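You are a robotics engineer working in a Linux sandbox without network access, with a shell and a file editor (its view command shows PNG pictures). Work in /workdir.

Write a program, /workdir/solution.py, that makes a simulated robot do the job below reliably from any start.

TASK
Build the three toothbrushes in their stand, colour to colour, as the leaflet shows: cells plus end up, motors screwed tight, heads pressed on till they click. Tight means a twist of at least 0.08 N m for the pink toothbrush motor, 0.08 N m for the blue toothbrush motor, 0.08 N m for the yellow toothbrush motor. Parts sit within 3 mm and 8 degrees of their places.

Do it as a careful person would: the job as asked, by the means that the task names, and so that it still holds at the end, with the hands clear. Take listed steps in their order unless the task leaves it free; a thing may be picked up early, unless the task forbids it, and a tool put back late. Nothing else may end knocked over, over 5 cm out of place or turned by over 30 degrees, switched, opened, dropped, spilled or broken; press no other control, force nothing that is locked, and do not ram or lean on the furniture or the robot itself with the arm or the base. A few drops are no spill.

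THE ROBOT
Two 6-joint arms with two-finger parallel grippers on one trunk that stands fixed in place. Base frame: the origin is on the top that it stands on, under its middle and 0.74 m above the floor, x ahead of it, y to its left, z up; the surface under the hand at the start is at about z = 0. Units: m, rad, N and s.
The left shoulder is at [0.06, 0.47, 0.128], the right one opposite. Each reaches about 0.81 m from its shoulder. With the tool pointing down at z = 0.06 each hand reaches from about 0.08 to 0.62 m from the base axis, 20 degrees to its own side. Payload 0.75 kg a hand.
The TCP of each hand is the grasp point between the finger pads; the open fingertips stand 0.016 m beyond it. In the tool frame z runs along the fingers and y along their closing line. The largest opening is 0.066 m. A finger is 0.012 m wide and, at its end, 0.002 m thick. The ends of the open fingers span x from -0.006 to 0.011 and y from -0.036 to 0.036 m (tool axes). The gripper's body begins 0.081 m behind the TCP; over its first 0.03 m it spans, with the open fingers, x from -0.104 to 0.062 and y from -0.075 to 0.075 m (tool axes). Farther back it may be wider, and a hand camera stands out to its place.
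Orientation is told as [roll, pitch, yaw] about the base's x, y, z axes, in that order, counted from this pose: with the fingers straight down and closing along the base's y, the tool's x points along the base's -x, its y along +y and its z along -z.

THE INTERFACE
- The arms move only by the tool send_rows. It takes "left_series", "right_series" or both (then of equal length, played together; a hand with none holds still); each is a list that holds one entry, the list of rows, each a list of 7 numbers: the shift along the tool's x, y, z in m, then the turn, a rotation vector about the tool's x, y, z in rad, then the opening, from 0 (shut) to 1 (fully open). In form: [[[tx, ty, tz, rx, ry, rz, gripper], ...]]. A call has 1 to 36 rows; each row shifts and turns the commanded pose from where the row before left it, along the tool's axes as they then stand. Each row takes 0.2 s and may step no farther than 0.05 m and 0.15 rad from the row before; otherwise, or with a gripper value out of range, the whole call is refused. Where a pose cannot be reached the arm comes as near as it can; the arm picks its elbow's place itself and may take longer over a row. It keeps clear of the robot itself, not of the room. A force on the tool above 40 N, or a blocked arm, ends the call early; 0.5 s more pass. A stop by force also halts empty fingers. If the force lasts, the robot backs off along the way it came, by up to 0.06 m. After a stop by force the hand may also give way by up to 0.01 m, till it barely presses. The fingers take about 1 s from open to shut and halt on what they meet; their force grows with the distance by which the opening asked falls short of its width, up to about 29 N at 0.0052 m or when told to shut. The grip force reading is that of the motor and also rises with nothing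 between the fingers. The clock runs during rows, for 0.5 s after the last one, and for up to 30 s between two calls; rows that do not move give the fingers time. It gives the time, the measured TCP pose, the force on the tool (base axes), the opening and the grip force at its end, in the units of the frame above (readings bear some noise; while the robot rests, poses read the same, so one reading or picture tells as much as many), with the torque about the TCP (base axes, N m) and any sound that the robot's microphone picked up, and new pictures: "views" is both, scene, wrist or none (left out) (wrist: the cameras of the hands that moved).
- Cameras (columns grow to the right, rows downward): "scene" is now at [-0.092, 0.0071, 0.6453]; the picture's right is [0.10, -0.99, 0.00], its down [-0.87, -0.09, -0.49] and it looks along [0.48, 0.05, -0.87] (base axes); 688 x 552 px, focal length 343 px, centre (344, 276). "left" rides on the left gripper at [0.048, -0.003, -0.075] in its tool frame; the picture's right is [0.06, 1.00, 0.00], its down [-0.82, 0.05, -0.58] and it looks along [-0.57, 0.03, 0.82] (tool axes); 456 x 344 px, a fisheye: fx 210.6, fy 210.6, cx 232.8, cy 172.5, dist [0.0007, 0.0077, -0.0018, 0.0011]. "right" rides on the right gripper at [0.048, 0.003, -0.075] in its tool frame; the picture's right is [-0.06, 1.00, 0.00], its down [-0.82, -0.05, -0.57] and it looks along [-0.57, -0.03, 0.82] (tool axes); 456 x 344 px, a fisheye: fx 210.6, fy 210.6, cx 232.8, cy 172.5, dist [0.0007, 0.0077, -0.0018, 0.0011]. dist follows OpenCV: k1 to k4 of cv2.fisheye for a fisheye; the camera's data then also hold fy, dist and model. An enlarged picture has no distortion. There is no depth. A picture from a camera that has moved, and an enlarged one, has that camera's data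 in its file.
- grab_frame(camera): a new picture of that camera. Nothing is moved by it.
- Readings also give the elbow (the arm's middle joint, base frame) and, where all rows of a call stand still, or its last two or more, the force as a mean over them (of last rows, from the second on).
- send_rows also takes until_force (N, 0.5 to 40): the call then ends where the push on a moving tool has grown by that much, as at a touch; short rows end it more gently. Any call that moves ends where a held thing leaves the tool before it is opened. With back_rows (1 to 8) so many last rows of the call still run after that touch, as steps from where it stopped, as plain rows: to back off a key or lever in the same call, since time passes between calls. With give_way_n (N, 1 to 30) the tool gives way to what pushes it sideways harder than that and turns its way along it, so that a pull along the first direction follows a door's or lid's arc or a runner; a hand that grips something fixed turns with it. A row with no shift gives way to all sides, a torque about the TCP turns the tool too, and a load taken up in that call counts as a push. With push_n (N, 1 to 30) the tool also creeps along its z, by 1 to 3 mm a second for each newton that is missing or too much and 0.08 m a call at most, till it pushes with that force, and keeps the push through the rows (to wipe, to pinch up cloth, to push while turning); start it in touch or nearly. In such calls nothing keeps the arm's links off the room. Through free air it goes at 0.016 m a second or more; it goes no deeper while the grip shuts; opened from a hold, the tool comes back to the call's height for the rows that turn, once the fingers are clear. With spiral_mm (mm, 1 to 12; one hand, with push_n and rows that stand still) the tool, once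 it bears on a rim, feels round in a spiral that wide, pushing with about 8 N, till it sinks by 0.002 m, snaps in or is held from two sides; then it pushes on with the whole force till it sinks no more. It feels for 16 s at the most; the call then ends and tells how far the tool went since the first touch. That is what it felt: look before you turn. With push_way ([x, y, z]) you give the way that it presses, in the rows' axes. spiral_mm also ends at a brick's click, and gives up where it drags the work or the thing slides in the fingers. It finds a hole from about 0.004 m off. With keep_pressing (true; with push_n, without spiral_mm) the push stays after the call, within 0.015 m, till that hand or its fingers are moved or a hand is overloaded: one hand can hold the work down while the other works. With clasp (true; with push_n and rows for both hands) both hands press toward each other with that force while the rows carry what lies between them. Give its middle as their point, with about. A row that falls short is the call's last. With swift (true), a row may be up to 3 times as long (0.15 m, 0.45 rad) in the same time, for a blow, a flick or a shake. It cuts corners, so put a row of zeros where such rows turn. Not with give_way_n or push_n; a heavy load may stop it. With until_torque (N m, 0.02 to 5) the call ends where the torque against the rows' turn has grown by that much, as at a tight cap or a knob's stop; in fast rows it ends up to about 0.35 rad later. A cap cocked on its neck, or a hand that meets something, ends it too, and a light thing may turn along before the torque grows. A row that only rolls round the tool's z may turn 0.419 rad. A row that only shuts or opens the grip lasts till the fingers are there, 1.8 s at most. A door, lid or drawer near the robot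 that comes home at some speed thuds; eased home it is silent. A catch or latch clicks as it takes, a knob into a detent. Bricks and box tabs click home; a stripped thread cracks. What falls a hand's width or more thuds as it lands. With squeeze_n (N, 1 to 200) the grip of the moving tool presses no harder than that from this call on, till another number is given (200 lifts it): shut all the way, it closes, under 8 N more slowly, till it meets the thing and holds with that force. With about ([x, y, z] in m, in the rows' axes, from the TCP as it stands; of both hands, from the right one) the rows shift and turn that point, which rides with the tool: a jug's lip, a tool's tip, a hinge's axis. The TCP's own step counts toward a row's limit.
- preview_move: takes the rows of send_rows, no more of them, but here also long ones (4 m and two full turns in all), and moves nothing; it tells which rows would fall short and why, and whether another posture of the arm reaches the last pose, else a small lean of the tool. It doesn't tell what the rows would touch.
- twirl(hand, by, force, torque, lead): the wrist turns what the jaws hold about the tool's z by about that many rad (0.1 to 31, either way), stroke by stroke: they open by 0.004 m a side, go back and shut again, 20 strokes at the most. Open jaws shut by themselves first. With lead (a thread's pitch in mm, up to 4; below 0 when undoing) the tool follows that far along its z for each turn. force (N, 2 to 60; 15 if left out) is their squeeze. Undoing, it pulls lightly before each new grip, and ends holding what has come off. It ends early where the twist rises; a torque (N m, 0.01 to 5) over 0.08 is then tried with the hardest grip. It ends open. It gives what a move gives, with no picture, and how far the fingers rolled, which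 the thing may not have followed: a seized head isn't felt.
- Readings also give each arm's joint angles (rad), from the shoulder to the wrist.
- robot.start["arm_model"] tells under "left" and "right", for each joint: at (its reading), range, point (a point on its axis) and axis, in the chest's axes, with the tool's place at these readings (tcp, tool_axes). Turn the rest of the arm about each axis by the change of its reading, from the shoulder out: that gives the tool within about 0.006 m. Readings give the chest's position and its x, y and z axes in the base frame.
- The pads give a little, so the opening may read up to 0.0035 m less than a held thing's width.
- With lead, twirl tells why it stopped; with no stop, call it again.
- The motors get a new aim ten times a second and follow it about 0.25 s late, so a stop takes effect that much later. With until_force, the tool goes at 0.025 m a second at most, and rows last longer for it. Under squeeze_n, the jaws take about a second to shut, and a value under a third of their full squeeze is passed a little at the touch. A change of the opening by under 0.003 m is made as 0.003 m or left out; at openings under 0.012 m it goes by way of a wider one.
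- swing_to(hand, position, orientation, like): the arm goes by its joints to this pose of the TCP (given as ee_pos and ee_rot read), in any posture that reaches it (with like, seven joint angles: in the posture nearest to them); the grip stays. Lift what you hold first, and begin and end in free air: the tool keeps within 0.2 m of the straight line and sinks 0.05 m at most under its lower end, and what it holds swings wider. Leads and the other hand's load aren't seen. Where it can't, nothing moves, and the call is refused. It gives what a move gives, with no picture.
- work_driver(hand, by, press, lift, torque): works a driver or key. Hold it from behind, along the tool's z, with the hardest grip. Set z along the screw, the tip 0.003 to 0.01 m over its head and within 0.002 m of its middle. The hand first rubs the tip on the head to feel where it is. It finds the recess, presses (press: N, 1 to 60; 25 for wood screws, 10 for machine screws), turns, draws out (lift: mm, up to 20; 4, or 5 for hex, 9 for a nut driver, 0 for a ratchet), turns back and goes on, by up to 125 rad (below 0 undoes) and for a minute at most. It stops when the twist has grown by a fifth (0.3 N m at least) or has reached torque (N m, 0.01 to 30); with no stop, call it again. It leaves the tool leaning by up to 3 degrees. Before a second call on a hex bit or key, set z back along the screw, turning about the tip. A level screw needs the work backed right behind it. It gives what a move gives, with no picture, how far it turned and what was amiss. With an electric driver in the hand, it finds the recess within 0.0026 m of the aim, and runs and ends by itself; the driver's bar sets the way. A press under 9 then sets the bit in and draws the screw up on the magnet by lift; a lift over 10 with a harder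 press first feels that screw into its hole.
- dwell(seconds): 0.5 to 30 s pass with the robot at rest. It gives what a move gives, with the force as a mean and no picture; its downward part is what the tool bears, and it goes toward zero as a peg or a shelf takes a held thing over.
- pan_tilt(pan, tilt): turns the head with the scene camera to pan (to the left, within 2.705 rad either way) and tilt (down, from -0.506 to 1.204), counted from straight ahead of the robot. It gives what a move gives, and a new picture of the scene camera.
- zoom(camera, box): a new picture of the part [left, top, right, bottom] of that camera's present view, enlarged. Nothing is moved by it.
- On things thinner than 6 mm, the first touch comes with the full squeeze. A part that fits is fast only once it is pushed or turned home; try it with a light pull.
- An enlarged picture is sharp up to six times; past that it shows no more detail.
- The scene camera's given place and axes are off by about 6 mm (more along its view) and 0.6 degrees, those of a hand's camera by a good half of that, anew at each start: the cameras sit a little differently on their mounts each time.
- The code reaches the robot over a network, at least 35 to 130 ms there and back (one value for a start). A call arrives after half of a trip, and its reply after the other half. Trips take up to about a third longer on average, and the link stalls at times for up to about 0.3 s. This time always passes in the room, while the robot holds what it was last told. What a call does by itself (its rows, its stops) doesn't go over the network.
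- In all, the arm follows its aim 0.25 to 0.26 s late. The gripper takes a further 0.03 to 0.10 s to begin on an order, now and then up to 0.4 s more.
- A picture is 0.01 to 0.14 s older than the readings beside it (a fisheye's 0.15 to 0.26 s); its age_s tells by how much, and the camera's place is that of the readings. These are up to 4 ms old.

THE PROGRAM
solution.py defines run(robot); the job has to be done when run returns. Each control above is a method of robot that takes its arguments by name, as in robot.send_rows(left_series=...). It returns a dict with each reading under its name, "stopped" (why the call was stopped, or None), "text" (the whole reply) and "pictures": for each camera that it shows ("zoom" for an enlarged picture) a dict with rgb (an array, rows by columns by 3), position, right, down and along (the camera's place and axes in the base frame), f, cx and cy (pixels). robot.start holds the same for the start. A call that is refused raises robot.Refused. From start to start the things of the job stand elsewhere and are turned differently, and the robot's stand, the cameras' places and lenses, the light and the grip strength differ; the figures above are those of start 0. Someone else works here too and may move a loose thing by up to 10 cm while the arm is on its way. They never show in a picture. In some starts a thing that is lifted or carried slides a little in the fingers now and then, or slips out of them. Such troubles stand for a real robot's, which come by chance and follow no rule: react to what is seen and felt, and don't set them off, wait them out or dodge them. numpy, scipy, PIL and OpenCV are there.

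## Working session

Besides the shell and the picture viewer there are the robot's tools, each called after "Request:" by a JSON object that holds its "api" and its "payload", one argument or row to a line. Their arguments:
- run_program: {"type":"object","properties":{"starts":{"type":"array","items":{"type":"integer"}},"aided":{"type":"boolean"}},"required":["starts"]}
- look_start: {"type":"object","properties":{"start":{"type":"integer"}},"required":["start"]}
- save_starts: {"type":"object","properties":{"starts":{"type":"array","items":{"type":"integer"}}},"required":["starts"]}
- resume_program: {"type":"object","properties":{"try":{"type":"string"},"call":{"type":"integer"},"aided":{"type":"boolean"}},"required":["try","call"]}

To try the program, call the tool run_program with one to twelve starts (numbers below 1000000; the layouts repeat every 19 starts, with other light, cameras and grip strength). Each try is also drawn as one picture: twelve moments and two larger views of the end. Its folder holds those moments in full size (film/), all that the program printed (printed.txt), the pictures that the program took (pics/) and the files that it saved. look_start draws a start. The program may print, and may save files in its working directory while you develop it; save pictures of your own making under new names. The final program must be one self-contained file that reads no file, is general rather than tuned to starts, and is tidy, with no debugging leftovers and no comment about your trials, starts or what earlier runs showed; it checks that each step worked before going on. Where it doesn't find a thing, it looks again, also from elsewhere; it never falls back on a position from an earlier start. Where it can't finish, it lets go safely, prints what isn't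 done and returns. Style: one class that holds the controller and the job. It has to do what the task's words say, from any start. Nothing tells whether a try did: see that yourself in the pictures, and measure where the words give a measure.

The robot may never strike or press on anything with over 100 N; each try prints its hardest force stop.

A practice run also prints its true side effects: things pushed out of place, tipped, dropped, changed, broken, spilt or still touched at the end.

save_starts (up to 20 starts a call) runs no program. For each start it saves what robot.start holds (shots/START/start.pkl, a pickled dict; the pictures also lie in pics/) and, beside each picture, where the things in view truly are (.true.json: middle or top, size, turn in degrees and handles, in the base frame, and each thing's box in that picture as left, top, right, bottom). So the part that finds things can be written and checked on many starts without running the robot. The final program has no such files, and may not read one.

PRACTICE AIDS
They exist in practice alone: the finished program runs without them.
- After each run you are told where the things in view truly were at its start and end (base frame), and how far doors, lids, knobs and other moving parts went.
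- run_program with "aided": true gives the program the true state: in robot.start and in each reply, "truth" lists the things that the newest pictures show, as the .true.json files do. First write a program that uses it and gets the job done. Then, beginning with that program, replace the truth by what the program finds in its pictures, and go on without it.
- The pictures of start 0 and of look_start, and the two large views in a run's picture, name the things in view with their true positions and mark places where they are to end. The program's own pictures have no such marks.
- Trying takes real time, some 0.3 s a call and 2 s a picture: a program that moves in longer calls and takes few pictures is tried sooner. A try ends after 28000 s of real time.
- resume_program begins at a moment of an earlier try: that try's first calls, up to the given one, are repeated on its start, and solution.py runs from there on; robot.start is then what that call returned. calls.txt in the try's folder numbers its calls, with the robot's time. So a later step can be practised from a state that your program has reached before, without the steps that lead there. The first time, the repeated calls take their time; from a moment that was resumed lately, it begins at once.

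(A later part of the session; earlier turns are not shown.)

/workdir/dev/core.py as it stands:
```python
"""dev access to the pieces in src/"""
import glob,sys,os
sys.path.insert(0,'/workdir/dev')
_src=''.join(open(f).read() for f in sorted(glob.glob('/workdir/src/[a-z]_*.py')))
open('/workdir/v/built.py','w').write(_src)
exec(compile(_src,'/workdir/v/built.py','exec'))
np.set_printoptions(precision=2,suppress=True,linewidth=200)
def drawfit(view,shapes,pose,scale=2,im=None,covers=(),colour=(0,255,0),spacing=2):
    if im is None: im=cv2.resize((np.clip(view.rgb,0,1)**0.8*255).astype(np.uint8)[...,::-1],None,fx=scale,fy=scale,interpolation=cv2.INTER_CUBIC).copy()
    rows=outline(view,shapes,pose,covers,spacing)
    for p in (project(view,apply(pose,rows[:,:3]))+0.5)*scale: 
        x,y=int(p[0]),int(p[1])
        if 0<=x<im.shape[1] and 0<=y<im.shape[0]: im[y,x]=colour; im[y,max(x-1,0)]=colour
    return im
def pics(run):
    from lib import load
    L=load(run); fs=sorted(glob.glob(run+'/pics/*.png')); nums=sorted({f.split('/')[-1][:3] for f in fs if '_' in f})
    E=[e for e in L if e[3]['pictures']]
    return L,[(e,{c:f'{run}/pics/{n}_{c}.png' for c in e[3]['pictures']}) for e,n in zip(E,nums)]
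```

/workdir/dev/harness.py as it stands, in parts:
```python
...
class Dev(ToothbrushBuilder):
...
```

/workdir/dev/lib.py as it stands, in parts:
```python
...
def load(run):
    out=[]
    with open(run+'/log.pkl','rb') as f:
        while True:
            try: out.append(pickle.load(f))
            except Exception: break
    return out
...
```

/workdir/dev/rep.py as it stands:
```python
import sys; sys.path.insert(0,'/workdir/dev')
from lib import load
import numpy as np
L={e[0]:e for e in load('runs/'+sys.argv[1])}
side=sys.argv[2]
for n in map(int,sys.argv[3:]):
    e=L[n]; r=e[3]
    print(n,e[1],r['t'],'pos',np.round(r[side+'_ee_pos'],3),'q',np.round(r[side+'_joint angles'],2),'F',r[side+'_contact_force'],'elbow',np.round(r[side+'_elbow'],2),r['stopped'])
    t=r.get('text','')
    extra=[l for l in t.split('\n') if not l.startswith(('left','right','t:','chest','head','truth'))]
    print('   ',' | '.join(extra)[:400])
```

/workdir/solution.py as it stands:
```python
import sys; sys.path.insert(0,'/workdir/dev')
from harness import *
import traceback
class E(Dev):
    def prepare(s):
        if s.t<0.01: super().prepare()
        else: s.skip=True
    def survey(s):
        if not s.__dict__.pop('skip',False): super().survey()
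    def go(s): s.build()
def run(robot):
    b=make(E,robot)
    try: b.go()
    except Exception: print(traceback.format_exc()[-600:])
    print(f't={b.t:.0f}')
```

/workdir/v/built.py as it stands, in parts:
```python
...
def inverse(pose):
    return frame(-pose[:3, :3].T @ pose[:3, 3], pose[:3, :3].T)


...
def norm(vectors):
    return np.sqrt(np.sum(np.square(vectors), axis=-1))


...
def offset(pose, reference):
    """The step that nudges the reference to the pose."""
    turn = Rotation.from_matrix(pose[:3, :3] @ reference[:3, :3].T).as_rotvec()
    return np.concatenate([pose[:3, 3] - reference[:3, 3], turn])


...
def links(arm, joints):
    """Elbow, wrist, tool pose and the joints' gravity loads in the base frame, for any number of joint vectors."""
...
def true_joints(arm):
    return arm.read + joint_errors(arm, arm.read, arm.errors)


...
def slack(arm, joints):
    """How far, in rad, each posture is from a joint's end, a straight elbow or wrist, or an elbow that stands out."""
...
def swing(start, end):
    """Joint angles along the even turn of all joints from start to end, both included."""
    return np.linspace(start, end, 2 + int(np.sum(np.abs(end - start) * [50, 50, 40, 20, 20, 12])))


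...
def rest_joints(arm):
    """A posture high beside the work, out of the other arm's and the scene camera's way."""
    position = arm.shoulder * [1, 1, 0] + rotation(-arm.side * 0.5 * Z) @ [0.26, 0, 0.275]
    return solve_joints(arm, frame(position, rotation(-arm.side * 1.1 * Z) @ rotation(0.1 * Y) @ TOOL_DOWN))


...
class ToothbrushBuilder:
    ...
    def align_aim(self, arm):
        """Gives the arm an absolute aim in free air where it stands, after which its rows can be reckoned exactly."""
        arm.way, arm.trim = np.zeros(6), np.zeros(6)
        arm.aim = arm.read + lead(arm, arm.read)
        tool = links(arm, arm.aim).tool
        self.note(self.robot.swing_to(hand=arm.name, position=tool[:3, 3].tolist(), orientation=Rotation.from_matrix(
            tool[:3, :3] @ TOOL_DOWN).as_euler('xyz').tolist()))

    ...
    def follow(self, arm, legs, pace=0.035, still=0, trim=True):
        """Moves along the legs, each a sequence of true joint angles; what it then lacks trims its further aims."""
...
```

View /workdir/runs/024_start3/film/08_859s.png

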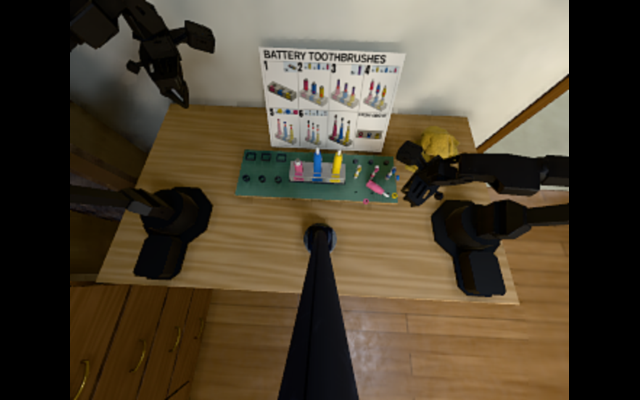

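```bash
cd /workdir; cat > dev/sheet.py <<'E'
import sys,glob,cv2,numpy as np
# sheet.py out cols size files/run:pic...
out,cols,size=sys.argv[1],int(sys.argv[2]),int(sys.argv[3]); I=[]
for a in sys.argv[4:]:
    if ':' in a:
        r,n=a.split(':'); F=[glob.glob(f'runs/{r}/f{int(k):03d}_*.jpg')[0] for k in n.split(',')]
    else: F=[a]
    for f in F:
        im=cv2.imread(f); s=size/max(im.shape[:2]); im=cv2.resize(im,None,fx=s,fy=s,interpolation=cv2.INTER_AREA)
        c=np.zeros((size,size,3),np.uint8); c[:im.shape[0],:im.shape[1]]=im[:size,:size]
        cv2.putText(c,f.split('runs/')[-1][4:],(4,14),0,0.45,(0,255,255),1); I.append(c)
while len(I)%cols: I.append(I[0]*0)
cv2.imwrite(out,np.vstack([np.hstack(I[i:i+cols]) for i in range(0,len(I),cols)]))
E
python3 dev/sheet.py v/a.png 3 460 024_start0:50,51,53,55,57,59
grep -h -A3 -B6 "TROUBLE why=the dry" runs/024_start3/trace.txt runs/024_start9/trace.txt | grep -E "refit|look|FOUND" | cut -c1-200
python3 - <<'E'
import sys; sys.path.insert(0,'/workdir/dev')
from lib import load
L={e[0]:e for e in load('runs/024_start0')}
for n in (405,406,418,419,448,478,508):
    r=L[n][3]; print(n,L[n][1],[(t['name'][:8]+t['name'][-6:],t['centre'],t['tilt']) for t in r.get('truth',[]) if 'yellow toothbrush' in t['name'] or 'cell' in t['name']])
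E
```

```text
 156.3 #118 refit part=pink handle hits=253 share=0.936 d=[ 0.1 -0.1 -0.  -1.1  4.4 -5.6] mid=[-0.2 62.6 61.3] spin=180 tilt=0.343 true=[ 0. 62. 61.]y-90.0t0 pic=10
 165.6 #122 look arm=left hits=63.5 share=0.641 d=[ 0.3 -0.2  0.8 -2.4 -1.7  0.3]
 165.6 #122 refit part=dry cell hits=63 share=0.543 d=[-0.3 -0.1 -0.4 -4.6  6.3  0. ] mid=[-53.8 279.   39.2] spin=0.000829 tilt=0.369 true=[-54. 279.  39.]y29.0t0 pic=11
 176.7 #135 look arm=left hits=41.8 share=0.685 d=[ 1.9  3.8  1.1  0.  -2.6 -0.5]
 189.4 #158 refit part=blue handle hits=128 share=0.784 d=[-0.1 -0.3 -0.8 -0.  10.1 -9. ] mid=[ 0.7 -0.2 61.2] spin=180 tilt=0.611 true=[ 0.  0. 61.]y-89.0t0 pic=12
 200.0 #162 look arm=left hits=70.6 share=0.609 d=[ 0.9  1.9 -1.1  2.4  0.5  1.4]
 200.0 #162 refit part=dry cell hits=75.4 share=0.52 d=[ 0.1  0.4 -0.1 -3.8  3.4  0. ] mid=[-101.7  203.4   24.9] spin=0.000305 tilt=0.101 true=[-102.  203.   25.]y-110.0t0 pic=13
 211.5 #175 look arm=left hits=43.1 share=0.783 d=[ 1.2  1.5 -0.2  2.7  1.2 -0.4]
 274.0 #226 look arm=left hits=47.9 share=0.504 d=[ 1.5 -0.2  0.5 -0.8 -1.9  0.9]
 274.0 #226 refit part=dry cell hits=58.8 share=0.502 d=[ 0.1 -0.3 -0.2 -6.3  1.6 -0. ] mid=[-99.7 291.8  25. ] spin=-0.000169 tilt=0.165 true=[-100.  292.   25.]y-155.0t0 pic=18
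 285.3 #239 look arm=left hits=44.9 share=0.787 d=[0.8 1.6 0.3 1.9 2.7 0.6]
 303.4 #258 FOUND name=dry cell hits=40.4 share=0.56 least=0.5
 317.8 #262 look arm=left hits=56.1 share=0.85 d=[ 1.9  0.3 -0.1 -1.3 -1.9  1.3]
 317.8 #262 refit part=dry cell hits=42.1 share=0.354 d=[ 0.1  0.4 -0.1  0.6  3.1  0. ] mid=[-99.7 292.3  25.3] spin=0.000717 tilt=0.317 true=[-100.  292.   25.]y-155.0t0 pic=19
 329.2 #275 look arm=left hits=44.6 share=0.783 d=[-0.1  1.2  0.6  1.   3.7  0.8]
405 grab_frame [('toothbruy cell', [0.231, -0.042, 0.082], 0), ('toothbruy cell', [0.231, 0.02, 0.082], 0), ('yellow thandle', [0.231, -0.042, 0.061], 0), ('toothbruy cell', [0.231, 0.081, 0.082], 0), ('yellow t motor', [0.229, -0.043, 0.158], 3)]
406 zoom [('toothbruy cell', [0.231, -0.042, 0.082], 0), ('toothbruy cell', [0.231, 0.02, 0.082], 0), ('yellow thandle', [0.231, -0.042, 0.061], 0), ('toothbruy cell', [0.231, 0.081, 0.082], 0), ('yellow t motor', [0.229, -0.043, 0.158], 3)]
418 grab_frame [('toothbruy cell', [0.232, -0.043, 0.106], 3), ('toothbruy cell', [0.231, 0.02, 0.082], 0), ('yellow thandle', [0.232, -0.042, 0.085], 3), ('toothbruy cell', [0.231, 0.081, 0.082], 0), ('yellow t motor', [0.228, -0.043, 0.159], 3)]
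419 zoom [('toothbruy cell', [0.232, -0.043, 0.106], 3), ('toothbruy cell', [0.231, 0.02, 0.082], 0), ('yellow thandle', [0.232, -0.042, 0.085], 3), ('toothbruy cell', [0.231, 0.081, 0.082], 0), ('yellow t motor', [0.228, -0.043, 0.159], 3)]
448 grab_frame [('toothbruy cell', [0.234, -0.042, 0.106], 4), ('toothbruy cell', [0.231, 0.02, 0.082], 0), ('yellow thandle', [0.236, -0.042, 0.085], 4), ('toothbruy cell', [0.232, 0.081, 0.082], 0), ('yellow t motor', [0.23, -0.043, 0.159], 4)]
478 grab_frame [('toothbruy cell', [0.233, -0.043, 0.105], 6), ('toothbruy cell', [0.232, 0.02, 0.082], 0), ('yellow thandle', [0.235, -0.043, 0.084], 6), ('toothbruy cell', [0.232, 0.081, 0.082], 0), ('yellow t motor', [0.228, -0.044, 0.158], 6)]
508 grab_frame [('toothbruy cell', [0.233, -0.044, 0.105], 6), ('toothbruy cell', [0.232, 0.019, 0.082], 0), ('yellow thandle', [0.235, -0.044, 0.084], 6), ('toothbruy cell', [0.232, 0.081, 0.082], 0), ('yellow t motor', [0.227, -0.044, 0.158], 6)]
```

View /workdir/v/a.png

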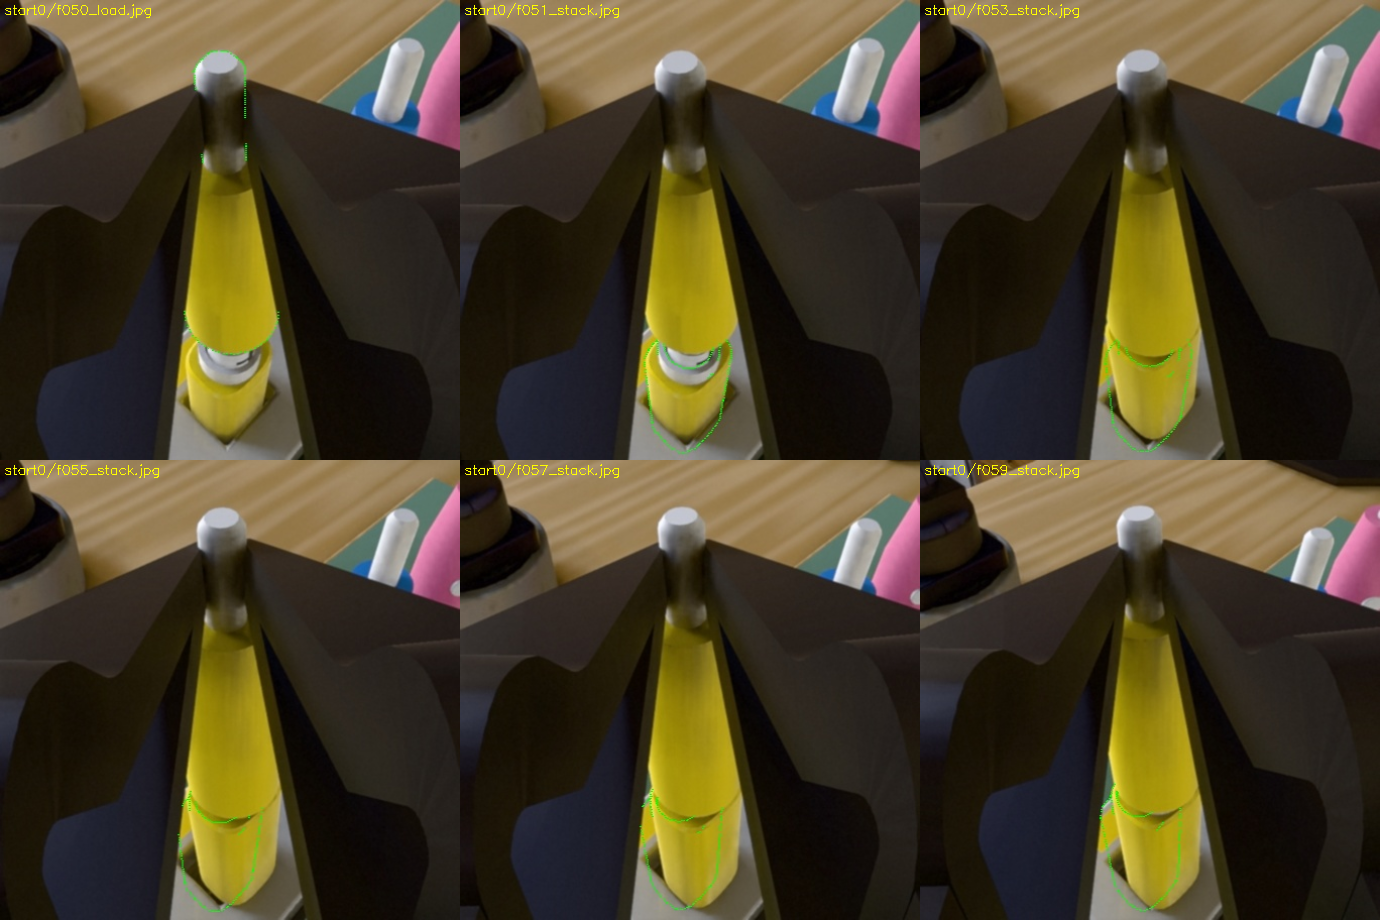

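```bash
cd /workdir; python3 dev/sheet.py v/a.png 4 380 024_start3:11 024_start9:13,18,19; cat src/c_vision.py; grep -h "sunk" runs/024_start3/trace.txt runs/024_start9/trace.txt | cut -c1-100 | awk '{printf "%s; ", $0} END{print ""}' | sed 's/  */ /g; s/sunk at=//g'
```

```text
# ---------------------------------------------------------------------------------------------------------------------
# Pictures

def colour_shares(rgb):
    """How well each pixel matches each of the eight colours, from 0 to 1."""
    hue, saturation, value = cv2.split(cv2.cvtColor(rgb, cv2.COLOR_RGB2HSV))
    hue = np.where(hue < 12, hue + 360, hue)
    lit = ramp(value, 0.10, 0.18)

    def band(a, b, c, d):
        return np.minimum(ramp(hue, a, b), ramp(hue, d, c))
    return np.dstack([
        band(298, 315, 352, 365) * ramp(saturation, 0.15, 0.28) * lit,
        band(188, 198, 224, 236) * ramp(saturation, 0.25, 0.42) * lit,
        band(41, 47, 66, 80) * ramp(saturation, 0.42, 0.62) * lit,
        band(232, 244, 285, 300) * ramp(saturation, 0.22, 0.38) * lit,
        ramp(saturation, 0.27, 0.15) * ramp(value, 0.18, 0.30),
        ramp(value, 0.33, 0.22) * ramp(saturation * value, 0.11, 0.06),
        band(85, 110, 178, 192) * ramp(saturation, 0.10, 0.20) * ramp(value, 0.06, 0.12),
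        band(12, 22, 42, 48) * ramp(saturation, 0.18, 0.30) * lit]).astype(np.float32)


def white_gains(rgb):
    """Channel gains that take the colour cast out of a camera's pictures."""
    _, saturation, value = cv2.split(cv2.cvtColor(rgb, cv2.COLOR_RGB2HSV))
    pale = rgb[(saturation < 55) & (value > 130) & (value < 245)]
    white = np.median(pale, axis=0) if len(pale) > 200 else np.ones(3)
    return white.mean() / white


def told_pose(picture):
    """The camera's pose in the base frame as the robot tells it."""
    u, _, v = np.linalg.svd(np.column_stack([picture['right'], picture['down'], picture['along']]))
    return frame(picture['position'], u @ v)


def make_view(picture, gains, pose):
    """A picture made ready for measuring; covers lists the (shapes, pose) of what may hide things in it."""
    rgb = cv2.GaussianBlur(picture['rgb'].astype(np.float32) * np.float32(gains / 255), (0, 0), 0.6)
    return Record(rgb=rgb, pose=pose, f=picture['f'], centre=np.array([picture['cx'], picture['cy']]) - 0.45,
                  dist=picture['dist'] if picture.get('model') == 'fisheye' else None,
                  size=np.array(rgb.shape[1::-1]), covers=[])


def project(view, points):
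    local = (points - view.pose[:3, 3]) @ view.pose[:3, :3]
    if view.dist is None:
        scale = 1 / np.maximum(local[..., 2], 1e-4)
    else:
        radius = norm(local[..., :2]) + 1e-12
        angle = np.minimum(np.arctan2(radius, local[..., 2]), 1.45)
        scale = angle * np.polyval([*view.dist[::-1], 1], angle ** 2) / radius
    return view.f * scale[..., None] * local[..., :2] + view.centre


def rays(view, pixels):
    """The directions in which the pixels look."""
    flat = (np.asarray(pixels, float) - view.centre) / view.f
    if view.dist is None:
        return unit(np.concatenate([flat, np.ones_like(flat[..., :1])], axis=-1)) @ view.pose[:3, :3].T
    angle = bent = norm(flat)[..., None]
    for _ in range(3):
        angle = bent / np.polyval([*view.dist[::-1], 1], angle ** 2)
    return np.concatenate([unit(flat) * np.sin(angle), np.cos(angle)], axis=-1) @ view.pose[:3, :3].T


def in_picture(view, pixels, margin=3):
    inside = np.all((pixels > margin) & (pixels < view.size - 1 - margin), axis=-1)
    return inside if view.dist is None else inside & (norm(pixels - view.centre) < 1.08 * view.f)


def covered(view, points, covers):
    hidden = np.zeros(len(points), bool)
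    for shapes, pose in covers:
        back = inverse(pose)
        hidden |= hidden_by(shapes, apply(back, view.pose[:3, 3]), apply(back, points))
    return hidden


def outline(view, shapes, pose, covers, spacing):
    """The visible points of the shapes' outlines; rows of point, outward direction, colour, colour beyond, shape."""
    eye = apply(inverse(pose), view.pose[:3, 3])
    rows = [np.zeros((0, 9))]
    for number, shape in enumerate(shapes):
        ends = silhouette(shape, eye)
        if shape.colour == ANY or not len(ends):
            continue
        along = ends[:, 1] - ends[:, 0]
        spans = norm(cross(unit(ends[:, 0] - eye), unit(ends[:, 1] - eye))) * view.f / spacing + 1e-9
        total = np.cumsum(spans)
        at = np.arange(0.5, total[-1], max(1, total[-1] / 160))
        edge = np.searchsorted(total, at)
        points = ends[edge, 1] - along[edge] * ((total[edge] - at) / spans[edge])[:, None]
        outward = unit(cross(points - eye, along[edge]))
        outward *= np.sign(np.sum(outward * (points - shape.centre), axis=1))[:, None]
        if shape.beyond == SHADE:
            outward = -outward
        rows.append(np.hstack([points, outward, np.tile([shape.colour, shape.beyond, number], (len(points), 1))]))
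    rows = np.vstack(rows)
    rows = rows[in_picture(view, project(view, apply(pose, rows[:, :3])))]
    return rows[~covered(view, apply(pose, rows[:, :3]), [(shapes, pose), *view.covers, *covers])]


def find_edges(view, rows, pose, reach, lenience):
    """Searches up to reach pixels across each outline point; gives the edge pixels, normals and qualities.

    With lenience, an edge counts that much although white looks tinted or the same colour lies beyond it.
    """
    points, outward = apply(pose, rows[:, :3]), rows[:, 3:6] @ pose[:3, :3].T
    at = project(view, points)
    tangent = unit(project(view, points + 1e-5 * cross(unit(points - view.pose[:3, 3]), outward)) - at)
    normal = tangent[:, ::-1] * [1, -1]
    normal *= np.sign(np.sum(normal * (project(view, points + 1e-5 * outward) - at), axis=1))[:, None]
    pad, count = 3, 2 * reach + 1
    steps = np.arange(-reach - pad, reach + pad + 1)
    grid = at[:, None] + steps[:, None] * normal[:, None]
    rgb = sum(cv2.remap(view.rgb, (grid + k * tangent[:, None]).astype(np.float32), None, cv2.INTER_LINEAR,
                        borderMode=cv2.BORDER_REPLICATE) for k in (-1, 0, 1)) / 3
    shares = colour_shares(rgb)
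    index, colour, beyond = np.arange(len(rows)), rows[:, 6].astype(int), rows[:, 7].astype(int)
    own = shares[index, :, colour]
    other = np.where((beyond < 0)[:, None], 1 - own, shares[index, :, beyond])
    bright = rgb.max(axis=2) + 0.01
    other = np.maximum(other, (beyond == SHADE)[:, None] * ramp(bright.max(axis=1)[:, None] / bright, 1.15, 1.6))
    own, other = np.maximum(own, lenience * (colour == WHITE)[:, None]), np.maximum(other, lenience)
    slope = norm(rgb[:, 2:] - rgb[:, :-2])
    before, peak, after = (slope[:, pad + k:pad + k + count] for k in (-2, -1, 0))
    quality = (np.maximum(own[:, :count], own[:, 1:count + 1])
               * np.maximum(other[:, 2 * pad:], other[:, 2 * pad - 1:-1])
               * ramp(peak, 0.02, 0.12) * (peak >= before) * (peak >= after) * in_picture(view, grid[:, pad:-pad], 2))
    best = np.argmax(quality * (0.3 + peak) * np.exp(-0.5 * (steps[pad:-pad] / reach) ** 2), axis=1)
    a, b, c = before[index, best], peak[index, best], after[index, best]
    shift = best - reach + np.clip(0.5 * (a - c) / np.minimum(a - 2 * b + c, -1e-6), -0.5, 0.5)
    return at + shift[:, None] * normal, normal, quality[index, best]


def fit(views, shapes, start, spread, reaches=(12, 6, 3, 2), covers=(), spacing=5, lenience=0.0):
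    """Moves the shapes from the start pose till their outlines lie on the edges in the views.

    spread is the covariance of the start pose. The result holds the pose, the information that the edges give on it,
    the number of outline points that met an edge (hits) and their share of all that should be visible.
    """
    pose, weight = start, np.linalg.inv(spread)
    corners = apply(start, np.vstack([shape.points for shape in shapes]))
    views = [view for view in views if in_picture(view, project(view, corners), -20).any()]
    for reach in reaches:
        expected, seen = 0, []
        for view in views:
            rows = outline(view, shapes, pose, covers, spacing)
            expected += len(rows)
            if len(rows):
                pixels, normals, quality = find_edges(view, rows, pose, reach, lenience)
                good = quality > 0.2
                seen.append((view, rows[good], pixels[good], normals[good], quality[good]))
        for scale in (0.6 * reach, 0.3 * reach, max(0.15 * reach, 0.5)):
            information, gradient, hits = np.zeros((6, 6)), np.zeros(6), 0
            for view, rows, pixels, normals, quality in seen:
                points = apply(pose, rows[:, :3])
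                moved = np.sum((project(view, points + 1e-5 * np.eye(4, 3)[:, None]) - pixels) * normals, axis=-1)
                errors, slopes = moved[3], (moved[:3] - moved[3]).T / 1e-5
                slopes = np.hstack([slopes, cross(points - pose[:3, 3], slopes)])
                weighted = slopes.T * quality / (1 + (errors / scale) ** 2) ** 2 / max(scale, 1) ** 2
                information += weighted @ slopes
                gradient += weighted @ errors
                hits += np.sum(np.exp(-errors ** 2 / 2))
            pose = nudged(pose, -np.linalg.solve(information + weight, gradient + weight @ offset(pose, start)))
    return Record(pose=pose, information=information, hits=hits, share=hits / max(expected, 1), seen=seen)


 67.7 #56 [ -0.5 -61.7 43.6] F=[-1.2 1.1 0.6]; 122.0 #85 [-0.2 0.6 44.8] F=[-0.7 2.4 -0.6]; 150.0 #111 [-0.4 62.7 43.6] F=[-0.8 2.3 0. ]; 272.4 #198 [ 0. -0.8 90.9] F=[-0.1 1.8 0.2]; 308.2 #231 [ 0.5 -61.3 90.7] F=[-0.3 -0.3 0.9]; 337.6 #258 [ 0.4 62.7 90.4] F=[0.6 0. 1. ]; 392.6 #301 [-0.7 -1.1 94. ] F=[-1.8 -4.2 3.4]; 643.5 #369 [ -0.8 -60.8 93.6] F=[ 1.9 -3.1 1.8]; 998.9 #525 [ 0.2 62.3 94. ] F=[-1.8 -5. 1.7]; 1196.8 #595 [ 1.4 -62.4 165.8] F=[-0.1 0.6 1.7]; 1197.6 #596 [ 1.2 -62. 164.1] F=[ 0.1 -0.3 2.5]; 1237.5 #629 [ 0.6 61.5 166. ] F=[ 0.4 -0.7 0.9]; 1238.2 #630 [ 0.5 61.7 162.8] F=[-1.5 1.7 -0.4]; 1294.6 #671 [ 0.6 0.8 166.2] F=[-0.2 -1.9 0.5]; 1295.3 #672 [ 0.8 1.1 165.4] F=[-0.1 -1.7 1.8]; 1296.2 #673 [ 1.1 1.4 164. ] F=[-0.3 -0.5 0.9]; 1334.6 #708 [ 0.5 1. 166.3] F=[-0.8 -3.1 1.9]; 1369.5 #738 [ 1.4 -62. 166.1] F=[ 0. -2.1 0.8]; 1430.9 #775 [ 0.4 62.2 166.5] F=[-0.7 1.1 1.6]; 72.8 #66 [ 0.3 -61.1 45.6] F=[0. 1.8 0.3]; 103.4 #94 [-0.3 63.2 44.7] F=[0.4 0.9 0.8]; 182.8 #150 [ 0.6 0.7 46.1] F=[-1. 2.2 1.4]; 183.6 #151 [ 0.4 0.8 44.4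] F=[-1.9 1.6 1.3]; 257.9 #211 [ 1. -62.7 91.2] F=[-0.6 3. -1. ]; 378.8 #316 [ 1. 61.7 90.6] F=[-0.2 1.2 1.1]; 406.6 #343 [ 0.8 0.7 91.2] F=[-0.2 0.5 0.1]; 451.9 #375 [ 0.5 -0.7 95.5] F=[-0.6 -0.1 1. ]; 452.7 #376 [ 0.6 -0.3 94.4] F=[-0.5 -1.1 2.4]; 682.4 #440 [ 0.3 -62.8 94. ] F=[-0.7 -3.1 2.2]; 919.6 #533 [ 1.3 61.4 94.9] F=[0.2 0.3 2.1]; 920.4 #534 [ 1.1 61.5 93.7] F=[-1.4 4.4 4.5]; 1139.3 #595 [ 1. -62.4 166.5] F=[-1.5 -4.4 3.7]; 1140.1 #596 [ 1.2 -62.1 166.3] F=[-0.8 -5.3 5.2]; 1140.8 #597 [ 1.2 -61.4 165.9] F=[-0.6 -4.7 4.3]; 1147.0 #607 [ 0.5 -61. 164.7] F=[-0.3 -0.7 2.8]; 1180.3 #631 [ 0.6 62.3 165.8] F=[0.2 0.3 1.7]; 1181.1 #632 [ 0.7 62.9 164.2] F=[-0.6 0.8 2.1]; 1212.8 #660 [ -0.7 2.1 167.9] F=[-3.1 -7.3 2.7]; 1213.6 #661 [ -0.5 3. 168.1] F=[-2.1 -6.2 5.5]; 1214.4 #662 [ -0.5 3.3 168.1] F=[-2. -4.7 6.4]; 1220.3 #671 [ -0. 0.8 162.4] F=[-1.9 -6. -2.2]; 1253.7 #700 [ 1.5 -0.4 168.2] F=[0.9 0.1 2.1]; 1254.4 #701 [ 1.5 -0.3 166.3] F=[ 1. -0.6 1.4]; 1293.4 #735 [ 1. 62.3 166.8] F=[-1.2 -1.7 0.2]; 1294.1 #736 [ 1. 62.3 166. ] F=[-1. -2.5 2. ]; 1332.8 #774 [ 1.5 -61. 169.6] F=[-0.1 -3.9 4.8]; 1333.5 #775 [ 1.7 -60.9 169.6] F=[-1. -3.5 8.4]; 1334.3 #776 [ 2. -60.1 169.8] F=[-1.2 -3.9 10. ]; 1341.0 #786 [ 1.3 -61.4 165.9] F=[-1.6 -1.7 1.1]; 
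```

View /workdir/v/a.png

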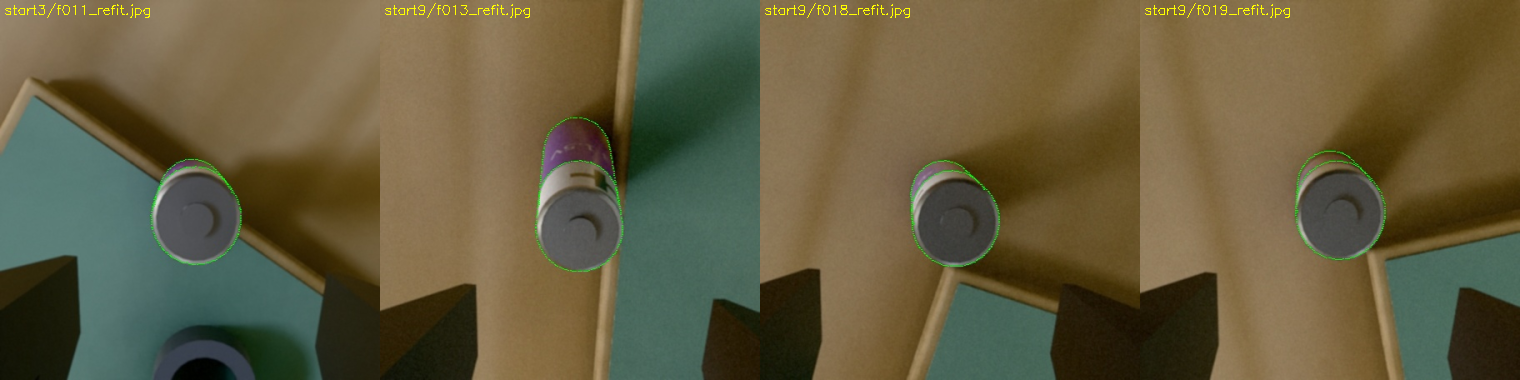

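```bash
cd /workdir; python3 dev/rep.py 024_start0 left 258 259 266 267 275 283 | cut -c1-330; sed -n 200,373p src/e_plan.py
```

```text
258 send_rows 356.2 pos [0.234 0.021 0.147] q [ 1.22  0.45  0.    1.2  -0.03  1.5  -0.07] F [-0.5, 2.5, -2.2] elbow [0.12 0.3  0.37] None
    
259 twirl 405.4 pos [0.233 0.022 0.13 ] q [ 1.21  0.45  0.    1.26 -0.02  1.44 -0.78] F [-1.1, 1.4, -0.2] elbow [0.13 0.3  0.37] None
    fingers rolled: 6.999 | strokes: 4
266 send_rows 414.1 pos [0.232 0.02  0.146] q [ 1.22  0.45  0.    1.21 -0.04  1.49 -0.07] F [0.4, -0.9, 1.6] elbow [0.12 0.3  0.37] None
    
267 twirl 500.5 pos [0.233 0.02  0.145] q [ 1.22  0.46  0.    1.2  -0.04  1.5  -2.66] F [-0.8, 1.9, -1.1] elbow [0.12 0.29 0.37] None
    fingers rolled: 6.981 | strokes: 7
275 twirl 554.0 pos [0.233 0.021 0.144] q [ 1.22  0.46  0.    1.19 -0.04  1.51 -1.79] F [-1.0, 4.7, -1.0] elbow [0.13 0.29 0.37] None
    fingers rolled: 6.999 | strokes: 6
283 twirl 579.1 pos [0.234 0.02  0.14 ] q [ 1.22  0.46  0.    1.22 -0.04  1.47 -1.65] F [0.0, 0.2, -1.6] elbow [0.12 0.3  0.37] the twist at the wrist rose to the torque asked for
    fingers rolled: 1.571 | strokes: 3 | stopped: the twist at the wrist rose to the torque asked for
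        if best.lack < 0.002 + 0.00005 * count:
            break
        up, down = raised(arm, start, rise), raised(arm, goal, fall)
        stops = [up[-1], *via, down[-1]]
        legs = [up, *(swing(a, b) for a, b in zip(stops, stops[1:])), down[::-1]]
        way = np.vstack(legs)
        tools = tool_pose(arm, way)[:, :3, 3]
        gone = np.concatenate([[0], np.cumsum(norm(np.diff(tools, axis=0)) + 0.05 * norm(np.diff(way, axis=0)))])
        wanted = np.minimum(np.minimum(ends[0] + 0.15 * gone, ends[1] + 0.15 * (gone[-1] - gone)), 0.018)
        room = clearance(arm, way, balls, obstacles)
        if np.max(wanted - room) < best.lack - 0.001 and np.all(room > np.minimum(wanted - 0.003, 0.0005)):
            best = Record(legs=legs, lack=np.max(wanted - room), count=count)
    return best


def vantage(arm, target, distance, heading, obstacles):
    """The posture from which the hand camera, looking as steeply as it can, sees the target past the fingers, or None."""
    choices = np.array([(lean, turn) for lean in np.arange(0.2, -0.9, -0.2) for turn in np.arange(-1.6, 1.7, 0.4)])
    tools = np.tile(np.eye(4), (len(choices), 1, 1))
    tools[:, :3, :3] = turns(Z, heading + choices[:, 1]) @ turns(Y, choices[:, 0]) @ TOOL_DOWN
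    tools[:, :3, 3] = target - tools[:, :3, :3] @ (arm.eye[:3, 3] + distance * rotation(-0.2 * Y) @ Z)
    joints = joints_for(arm, tools)
    costs = 4 * (choices[:, 0] - 0.2) ** 2 + choices[:, 1] ** 2
    usable = (slack(arm, joints) > 0.05) & (clearance(arm, joints, hand_balls(FULL_OPENING), obstacles) > 0.012)
    return joints[usable][np.argmin(costs[usable])] if usable.any() else None


def grasp_pose(height, aside, depth, spin, lean):
    """The tool's pose in the part's frame: the pads close across the part's axis at this height."""
    return frame(height * Z, rotation(spin * Z) @ rotation(lean * Y) @ TOOL_DOWN) @ frame((-PAD_X - aside, 0, -depth))


@cache
def all_grasps(kind):
    """The grasps of a part by way of holding it and by spin, and how far each must draw back to be clear of it."""
    form = FORMS[kind]
    heights, asides, _, widths, leans = np.array([(*grip, lean) for grip in form.grips for lean in LEANS]).T
    poses = np.array([[grasp_pose(*grip[:3], spin, lean) for spin in SPINS] for grip in form.grips for lean in LEANS])
    ranks = 0.15 * (np.arange(len(leans)) // len(LEANS)) + 0.4 * (asides != 0)
    askew = 0.6 * np.abs(np.sin(2 * SPINS)) * (kind == 'handle')
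    past_bristles = 0.15 * np.outer(np.abs(leans) < 0.5, np.sin(SPINS) ** 2) * (kind == 'head')
    return Record(poses=poses, widths=widths, backoffs=np.maximum(0.04, 0.022 + (form.length - heights) * np.cos(leans)),
                  costs=ranks[:, None] + askew + past_bristles)


def rate_stations(arm, tools, opening, backoff, lift, obstacles):
    """The cost of working at each of these tool poses, coming along the fingers and going straight up, or reverse."""
    costs = np.full(len(tools), np.inf)
    chosen = np.flatnonzero((tools[:, 2, 2] < 0.1) & (np.abs(tools[:, 2, 1]) < 0.72))
    ways = np.tile(tools[chosen], (5, 1, 1, 1))
    ways[1:4, :, :3, 3] -= ways[0, :, :3, 2] * backoff[chosen, None] * np.array([0.25, 0.6, 1])[:, None, None]
    ways[4, :, 2, 3] += lift
    joints = joints_for(arm, ways)
    room = slack(arm, joints).min(axis=0)
    usable = (room > 0) & (np.ptp(joints, axis=0).max(axis=1) < 0.9)
    tips, clear = np.full((2, len(chosen)), 0.01)
    for postures in joints:
        gap = gaps(*arm_balls(arm, postures[usable], hand_balls(opening)), obstacles, 0.01)
        tips[usable], clear[usable] = np.minimum(tips[usable], gap[:, :18].min(1)), np.minimum(clear[usable], gap[:, 18:].min(1))
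        usable &= (tips > 0) & (clear > -0.002)
    tilt = np.arccos(np.clip(-ways[0, :, 2, 2], -1, 1))
    cost = (0.7 * tilt ** 2 + 2 * ways[0, :, 2, 1] ** 2 + ramp(room, 0.3, 0) ** 2
            + 2 * ramp(tips, 0.004, 0) ** 2 + 3 * ramp(clear, 0.01, -0.002) ** 2
            + 0.03 * joints[0, :, 3] ** 2 + 0.02 * joints[0, :, 5] ** 2)
    for failed in arm.shunned:
        cost += 2 * np.exp(-np.sum(((ways[0] - failed)[:, :3] / [0.4, 0.4, 0.4, 0.02]) ** 2, axis=(1, 2)))
    costs[chosen] = np.where(usable, cost, np.inf)
    return costs


def rate_grasps(arm, part, pose, obstacles, lift=0.03, wanted=True):
    """The cost of each of the part's grasps when it is at this pose; only the wanted ways of holding it are rated."""
    grasps = all_grasps(part.kind)
    costs = np.full(grasps.costs.shape, np.inf)
    for width in set(grasps.widths[np.broadcast_to(wanted, len(costs))]):
        ways = (grasps.widths == width) & wanted
        costs[ways] = rate_stations(arm, (pose @ grasps.poses[ways]).reshape(-1, 4, 4), width + SPARE_OPENINGS[0],
                                    np.repeat(grasps.backoffs[ways], len(SPINS)), lift, obstacles).reshape(-1, len(SPINS))
    return costs + grasps.costs


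def roomy_opening(arm, tool, width, obstacles):
    """The widest opening for a thing of this width that the obstacles allow at this pose of the tool."""
    joints = joints_for(arm, straight(tool, tool @ frame(-0.03 * Z)))
    clear = [clearance(arm, joints, hand_balls(width + spare), obstacles).min() for spare in SPARE_OPENINGS]
    return width + max(spare for spare, gap in zip(SPARE_OPENINGS, clear) if gap > min(clear[0] - 0.0003, 0.003))


def spun(costs):
    """For each spin of the part, the costs of its grasps."""
    return np.array([np.roll(costs, -spin, axis=1) for spin in range(len(SPINS))])


def best_move(arm, part, goal, costs, fits, pocket=None):
    """The cheapest of the moves whose costs are given by spin at the goal, way of holding and spin of the grasp."""
    fits, grasps = list(fits), all_grasps(part.kind)
    spin, way, turn = np.unravel_index(np.argmin(costs[fits]), costs[fits].shape)
    return Record(arm=arm, part=part, cost=costs[fits].min(), grasp=grasps.poses[way, turn], backoff=grasps.backoffs[way],
                  width=grasps.widths[way], goal=goal @ frame(axes=rotation(SPINS[fits[spin]] * Z)), pocket=pocket)


def rate_seating(arm, part, pocket, obstacles):
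    """The costs of seating the part, by its spin in the seat, way of holding and spin of the grasp."""
    form = part.form
    return spun(rate_grasps(arm, part, over_pocket(pocket, form.seat), obstacles, form.rim - form.seat + 0.015))


def plan_direct(arms, part, pockets, obstacles):
    """The cheapest move that brings the part straight to one of the pockets, and the least cost of taking it."""
    moves, least = [], np.inf
    for arm in arms:
        taking = rate_grasps(arm, part, part.pose, obstacles)
        least = min(least, taking.min())
        moves += [best_move(arm, part, over_pocket(pocket, part.form.seat),
                            taking + rate_seating(arm, part, pocket, obstacles), part.form.fits, pocket) for pocket in pockets]
    return min(moves, key=lambda move: move.cost), least


def free_poses(part, obstacles):
    """The upright and the lying poses at which the part may be set down on the board or on the table before it."""
    form = part.form
    spots = lattice([-0.2, -0.16, -0.125, -0.066, 0.062], np.arange(-0.24, 0.25, 0.04))
    sections = np.outer([0, 0.5, 1], form.length * Z)

    def free(pose):
        points = apply(pose, sections)
        beside = np.column_stack([points[:, :2], ground(points) + 0.019])
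        return np.ptp(ground(points)) == 0 and min(gaps(beside, 0.0, obstacles).min(),
                                                   gaps(beside + 0.02 * Z, 0.01, obstacles).min()) > 0.0185
    lies = [pose for heading in SPINS[::3] for pose in lying(form, spots[::2], heading)]
    return list(filter(free, standing(spots))), list(filter(free, lies))


def detour_cost(part):
    """What it costs to set the part down on its way; a head stands badly on its own."""
    return 3.0 if part.kind == 'head' else 1.0


def plan_detour(arms, part, pockets, now, later, limit):
    """The cheapest move under the limit to a free place from which the part can later reach a pocket, or None."""
    fits, best = list(part.form.fits), None
    taking = {arm.name: rate_grasps(arm, part, part.pose, now) for arm in arms}
    seating = {arm.name: np.min([rate_seating(arm, part, pocket, later)[fits].min(axis=0) for pocket in pockets], axis=0)
               for arm in arms}

    def rate(arm, pose, obstacles, other_end, most):
        wanted = other_end[arm.name].min(axis=1) < most
        return spun(rate_grasps(arm, part, pose, obstacles, wanted=wanted)) + other_end[arm.name]
    upright, lies = free_poses(part, now)
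    least = min(costs.min() for costs in seating.values())
    for poses, spins in ((upright, range(24)), (lies, [0, 12] if len(fits) < 24 else range(24))):
        for pose in poses:
            extra = detour_cost(part) + norm(pose[:3, 3] - part.pose[:3, 3]) + 0.5 * (poses is lies)
            first = [rate(arm, pose, now, taking, limit - extra - least) for arm in arms]
            left = limit - extra - min(costs.min() for costs in first)
            if left > least:
                second = np.min([rate(arm, pose, later, seating, left).min(axis=(1, 2)) for arm in arms], axis=0) + extra
                for arm, costs in zip(arms, first):
                    move = best_move(arm, part, pose, costs + second[:, None, None], spins)
                    if move.cost < limit:
                        best, limit = move, move.cost
    return best




def plan_aside(arm, obstacles):
    """The cheapest move that sets the held part down on a free place."""
    part, load = arm.load.part, arm.load
    spins = [frame(axes=rotation(spin * Z)) for spin in SPINS]
    goals = np.array([pose @ spin for poses in free_poses(part, obstacles) for pose in poses for spin in spins])
    costs = rate_stations(arm, goals @ inverse(load.pose), load.width + SPARE_OPENINGS[0], np.full(len(goals), load.backoff),
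                          0.03, obstacles) + 3 * norm(goals[:, :2, 3] - tool_pose(arm)[:2, 3])
    return Record(arm=arm, part=part, cost=costs.min(), goal=goals[np.argmin(costs)], pocket=None)
```

```bash
cd /workdir; cat > dev/exp9.py <<'E'
import sys; sys.path.insert(0,'/workdir/dev')
from harness import *
import traceback
def run(robot):
    b=Dev(robot); out=[]
    for arm in b.arms: b.align_aim(arm)
    for arm in b.arms: b.follow(arm,[swing(true_joints(arm),rest_joints(arm))],still=2)
    rng=np.random.default_rng(int(abs(robot.start['left_ee_pos'][0])*1e4))
    for n in range(260):
        arm=b.arms[n%2]
        while True:
            q=np.array([rng.uniform(0.6,2.1),rng.uniform(-0.7,0.5),rng.uniform(2.0,2.9),rng.uniform(-2.6,2.6),rng.uniform(0.3,2.0),rng.uniform(-3,3)])
            L=links(arm,q)
            if slack(arm,q)>0 and 0.01<L.tool[2,3]<0.25 and L.wrist[2]>0.05 and norm((L.wrist-arm.shoulder)[:2])<0.22 and 0.12<norm((L.tool[:3,3]-arm.shoulder)[:2]): break
        tools=links(arm,np.linspace(arm.aim,q,5)).tool
        rows=[[*offset(inverse(a)@c,np.eye(4)).tolist(),1.0] for a,c in zip(tools,tools[1:])]
        try: r=robot.preview_move(**{arm.name+'_series':[rows]}); out.append((arm.name,q,{k:v for k,v in r.items() if k not in('pictures','truth')}))
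        except robot.Refused as e: out.append((arm.name,q,str(e)))
    pickle.dump((out,b.arms),open('preview.pkl','wb'))
E
cp dev/exp9.py solution.py; python3 -c "
import pickle;d=pickle.load(open('shots/0/start.pkl','rb'));m=d['arm_model']['right'];print(m['range']);print(m['point'])"
```

```text
[[-3.05433, 3.05433], [-1.81514, 1.22173], [0.0, 0.0], [0.03491, 3.10669], [-3.05433, 3.05433], [-1.8326, 2.19911], [-3.05433, 3.05433]]
[[0.06, -0.47, -0.048], [0.06, -0.47, 0.0], [0.06, -0.47, 0.0], [0.1548, -0.2949, 0.2322], [0.2415, -0.1346, 0.3145], [0.2849, -0.0544, 0.3556], [0.2841, -0.0558, 0.2509]]
```

Request:
{"api": "run_program", "payload": {
  "starts": [3,15],
  "aided": true
}}

```text
start 3: the program ran to its end; ended at 25 s after 264 calls; force stops 0; side effects: none; picture: runs/025_start3/film.png
truly, at the start (base frame, m): pink toothbrush handle middle [0.305, 0.112, 0.049], turned -163.0 degrees; toothbrush dry cell middle [0.15, -0.037, 0.039], turned -155.0 degrees; pink name ring middle [0.137, -0.148, 0.018], turned 150.0 degrees; blue toothbrush handle middle [0.378, 0.289, 0.035], turned 159.0 degrees; toothbrush dry cell middle [0.239, 0.222, 0.039], turned 116.0 degrees; blue name ring middle [0.237, -0.266, 0.008], turned 4.0 degrees; yellow toothbrush handle middle [0.289, 0.055, 0.049], turned 116.0 degrees; toothbrush dry cell middle [0.177, 0.299, 0.039], turned 29.0 degrees; yellow name ring middle [0.163, -0.246, 0.018], turned -75.0 degrees; pink toothbrush motor middle [0.182, -0.191, 0.027], turned -130.0 degrees; pink bristled brush head middle [0.229, -0.171, 0.052], turned -90.0 degrees; blue toothbrush motor middle [0.307, -0.007, 0.027], turned 84.0 degrees; blue bristled brush head middle [0.229, -0.227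, 0.052], turned -90.0 degrees; yellow toothbrush motor middle [0.316, -0.142, 0.027], turned -133.0 degrees; yellow bristled brush head middle [0.229, -0.115, 0.052], turned -90.0 degrees; toothbrush leaflet middle [0.445, -0.008, 0.133], turned -90.0 degrees
truly, at the end (base frame, m): pink toothbrush handle middle [0.305, 0.112, 0.049], turned -163.0 degrees; toothbrush dry cell middle [0.15, -0.037, 0.039], turned -155.0 degrees; pink name ring middle [0.137, -0.148, 0.018], turned 150.0 degrees; blue toothbrush handle middle [0.378, 0.289, 0.035], turned 159.0 degrees; toothbrush dry cell middle [0.239, 0.222, 0.039], turned 116.0 degrees; blue name ring middle [0.237, -0.266, 0.008], turned 4.0 degrees; yellow toothbrush handle middle [0.289, 0.055, 0.049], turned 116.0 degrees; toothbrush dry cell middle [0.177, 0.299, 0.039], turned 29.0 degrees; yellow name ring middle [0.163, -0.246, 0.018], turned -75.0 degrees; pink toothbrush motor middle [0.182, -0.191, 0.027], turned -130.0 degrees; pink bristled brush head middle [0.229, -0.171, 0.052], turned -90.0 degrees; blue toothbrush motor middle [0.307, -0.007, 0.027], turned 84.0 degrees; blue bristled brush head middle [0.229, -0.227, 0.052], turned -90.0 degrees; yellow toothbrush motor middle [0.316, -0.142, 0.027], turned -133.0 degrees; yellow bristled brush head middle [0.229, -0.115, 0.052], turned -90.0 degrees; small yellow t-shirt middle [0.349, -0.401, 0.032], its own corners (two of the hem, then the upper outer ends) [[0.27, -0.405, 0.001], [0.342, -0.397, 0.001], [0.398, -0.499, 0.001], [0.294, -0.324, 0.001]], the middle of its top edge [0.433, -0.423, 0.005], 20% lying open

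start 15: the program ran to its end; ended at 43 s after 264 calls; force stops 0; side effects: none; picture: runs/025_start15/film.png
truly, at the start (base frame, m): pink toothbrush handle middle [0.341, 0.261, 0.049], turned -90.0 degrees; toothbrush dry cell middle [0.221, 0.082, 0.039], turned -96.0 degrees; pink name ring middle [0.226, 0.209, 0.018], turned 130.0 degrees; blue toothbrush handle middle [0.439, 0.364, 0.012], turned 87.0 degrees; toothbrush dry cell middle [0.187, 0.276, 0.039], turned 170.0 degrees; blue name ring middle [0.245, -0.126, 0.018], turned -168.0 degrees; yellow toothbrush handle middle [0.356, 0.04, 0.049], turned -79.0 degrees; toothbrush dry cell middle [0.172, 0.327, 0.025], turned -62.0 degrees; yellow name ring middle [0.187, -0.203, 0.018], turned 148.0 degrees; pink toothbrush motor middle [0.355, -0.192, 0.026], turned 157.0 degrees; pink bristled brush head middle [0.279, -0.121, 0.052], turned -90.0 degrees; blue toothbrush motor middle [0.341, -0.065, 0.055], turned -90.0 degrees; blue bristled brush head middle [0.279, -0.177, 0.052], turned -90.0 degrees; yellow toothbrush motor middle [0.341, -0.121, 0.055], turned -90.0 degrees; yellow bristled brush head middle [0.279, -0.065, 0.052], turned -90.0 degrees; stone toothbrush stand middle [0.281, 0.07, 0.032], turned -90.0 degrees
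truly, at the end (base frame, m): pink toothbrush handle middle [0.341, 0.261, 0.049], turned -90.0 degrees; toothbrush dry cell middle [0.221, 0.082, 0.039], turned -96.0 degrees; pink name ring middle [0.226, 0.209, 0.018], turned 130.0 degrees; blue toothbrush handle middle [0.439, 0.364, 0.012], turned 87.0 degrees; toothbrush dry cell middle [0.187, 0.276, 0.039], turned 170.0 degrees; blue name ring middle [0.245, -0.126, 0.018], turned -168.0 degrees; yellow toothbrush handle middle [0.356, 0.04, 0.049], turned -79.0 degrees; toothbrush dry cell middle [0.172, 0.327, 0.025], turned -62.0 degrees; yellow name ring middle [0.187, -0.203, 0.018], turned 148.0 degrees; pink toothbrush motor middle [0.355, -0.192, 0.026], turned 157.0 degrees; pink bristled brush head middle [0.279, -0.121, 0.052], turned -90.0 degrees; blue toothbrush motor middle [0.341, -0.065, 0.055], turned -90.0 degrees; blue bristled brush head middle [0.279, -0.177, 0.052], turned -90.0 degrees; yellow toothbrush motor middle [0.341, -0.121, 0.055], turned -90.0 degrees; yellow bristled brush head middle [0.279, -0.065, 0.052], turned -90.0 degrees; small yellow t-shirt middle [0.399, -0.351, 0.032], its own corners (two of the hem, then the upper outer ends) [[0.32, -0.355, 0.001], [0.392, -0.347, 0.001], [0.448, -0.449, 0.001], [0.344, -0.274, 0.001]], the middle of its top edge [0.483, -0.373, 0.005], 20% lying open
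```

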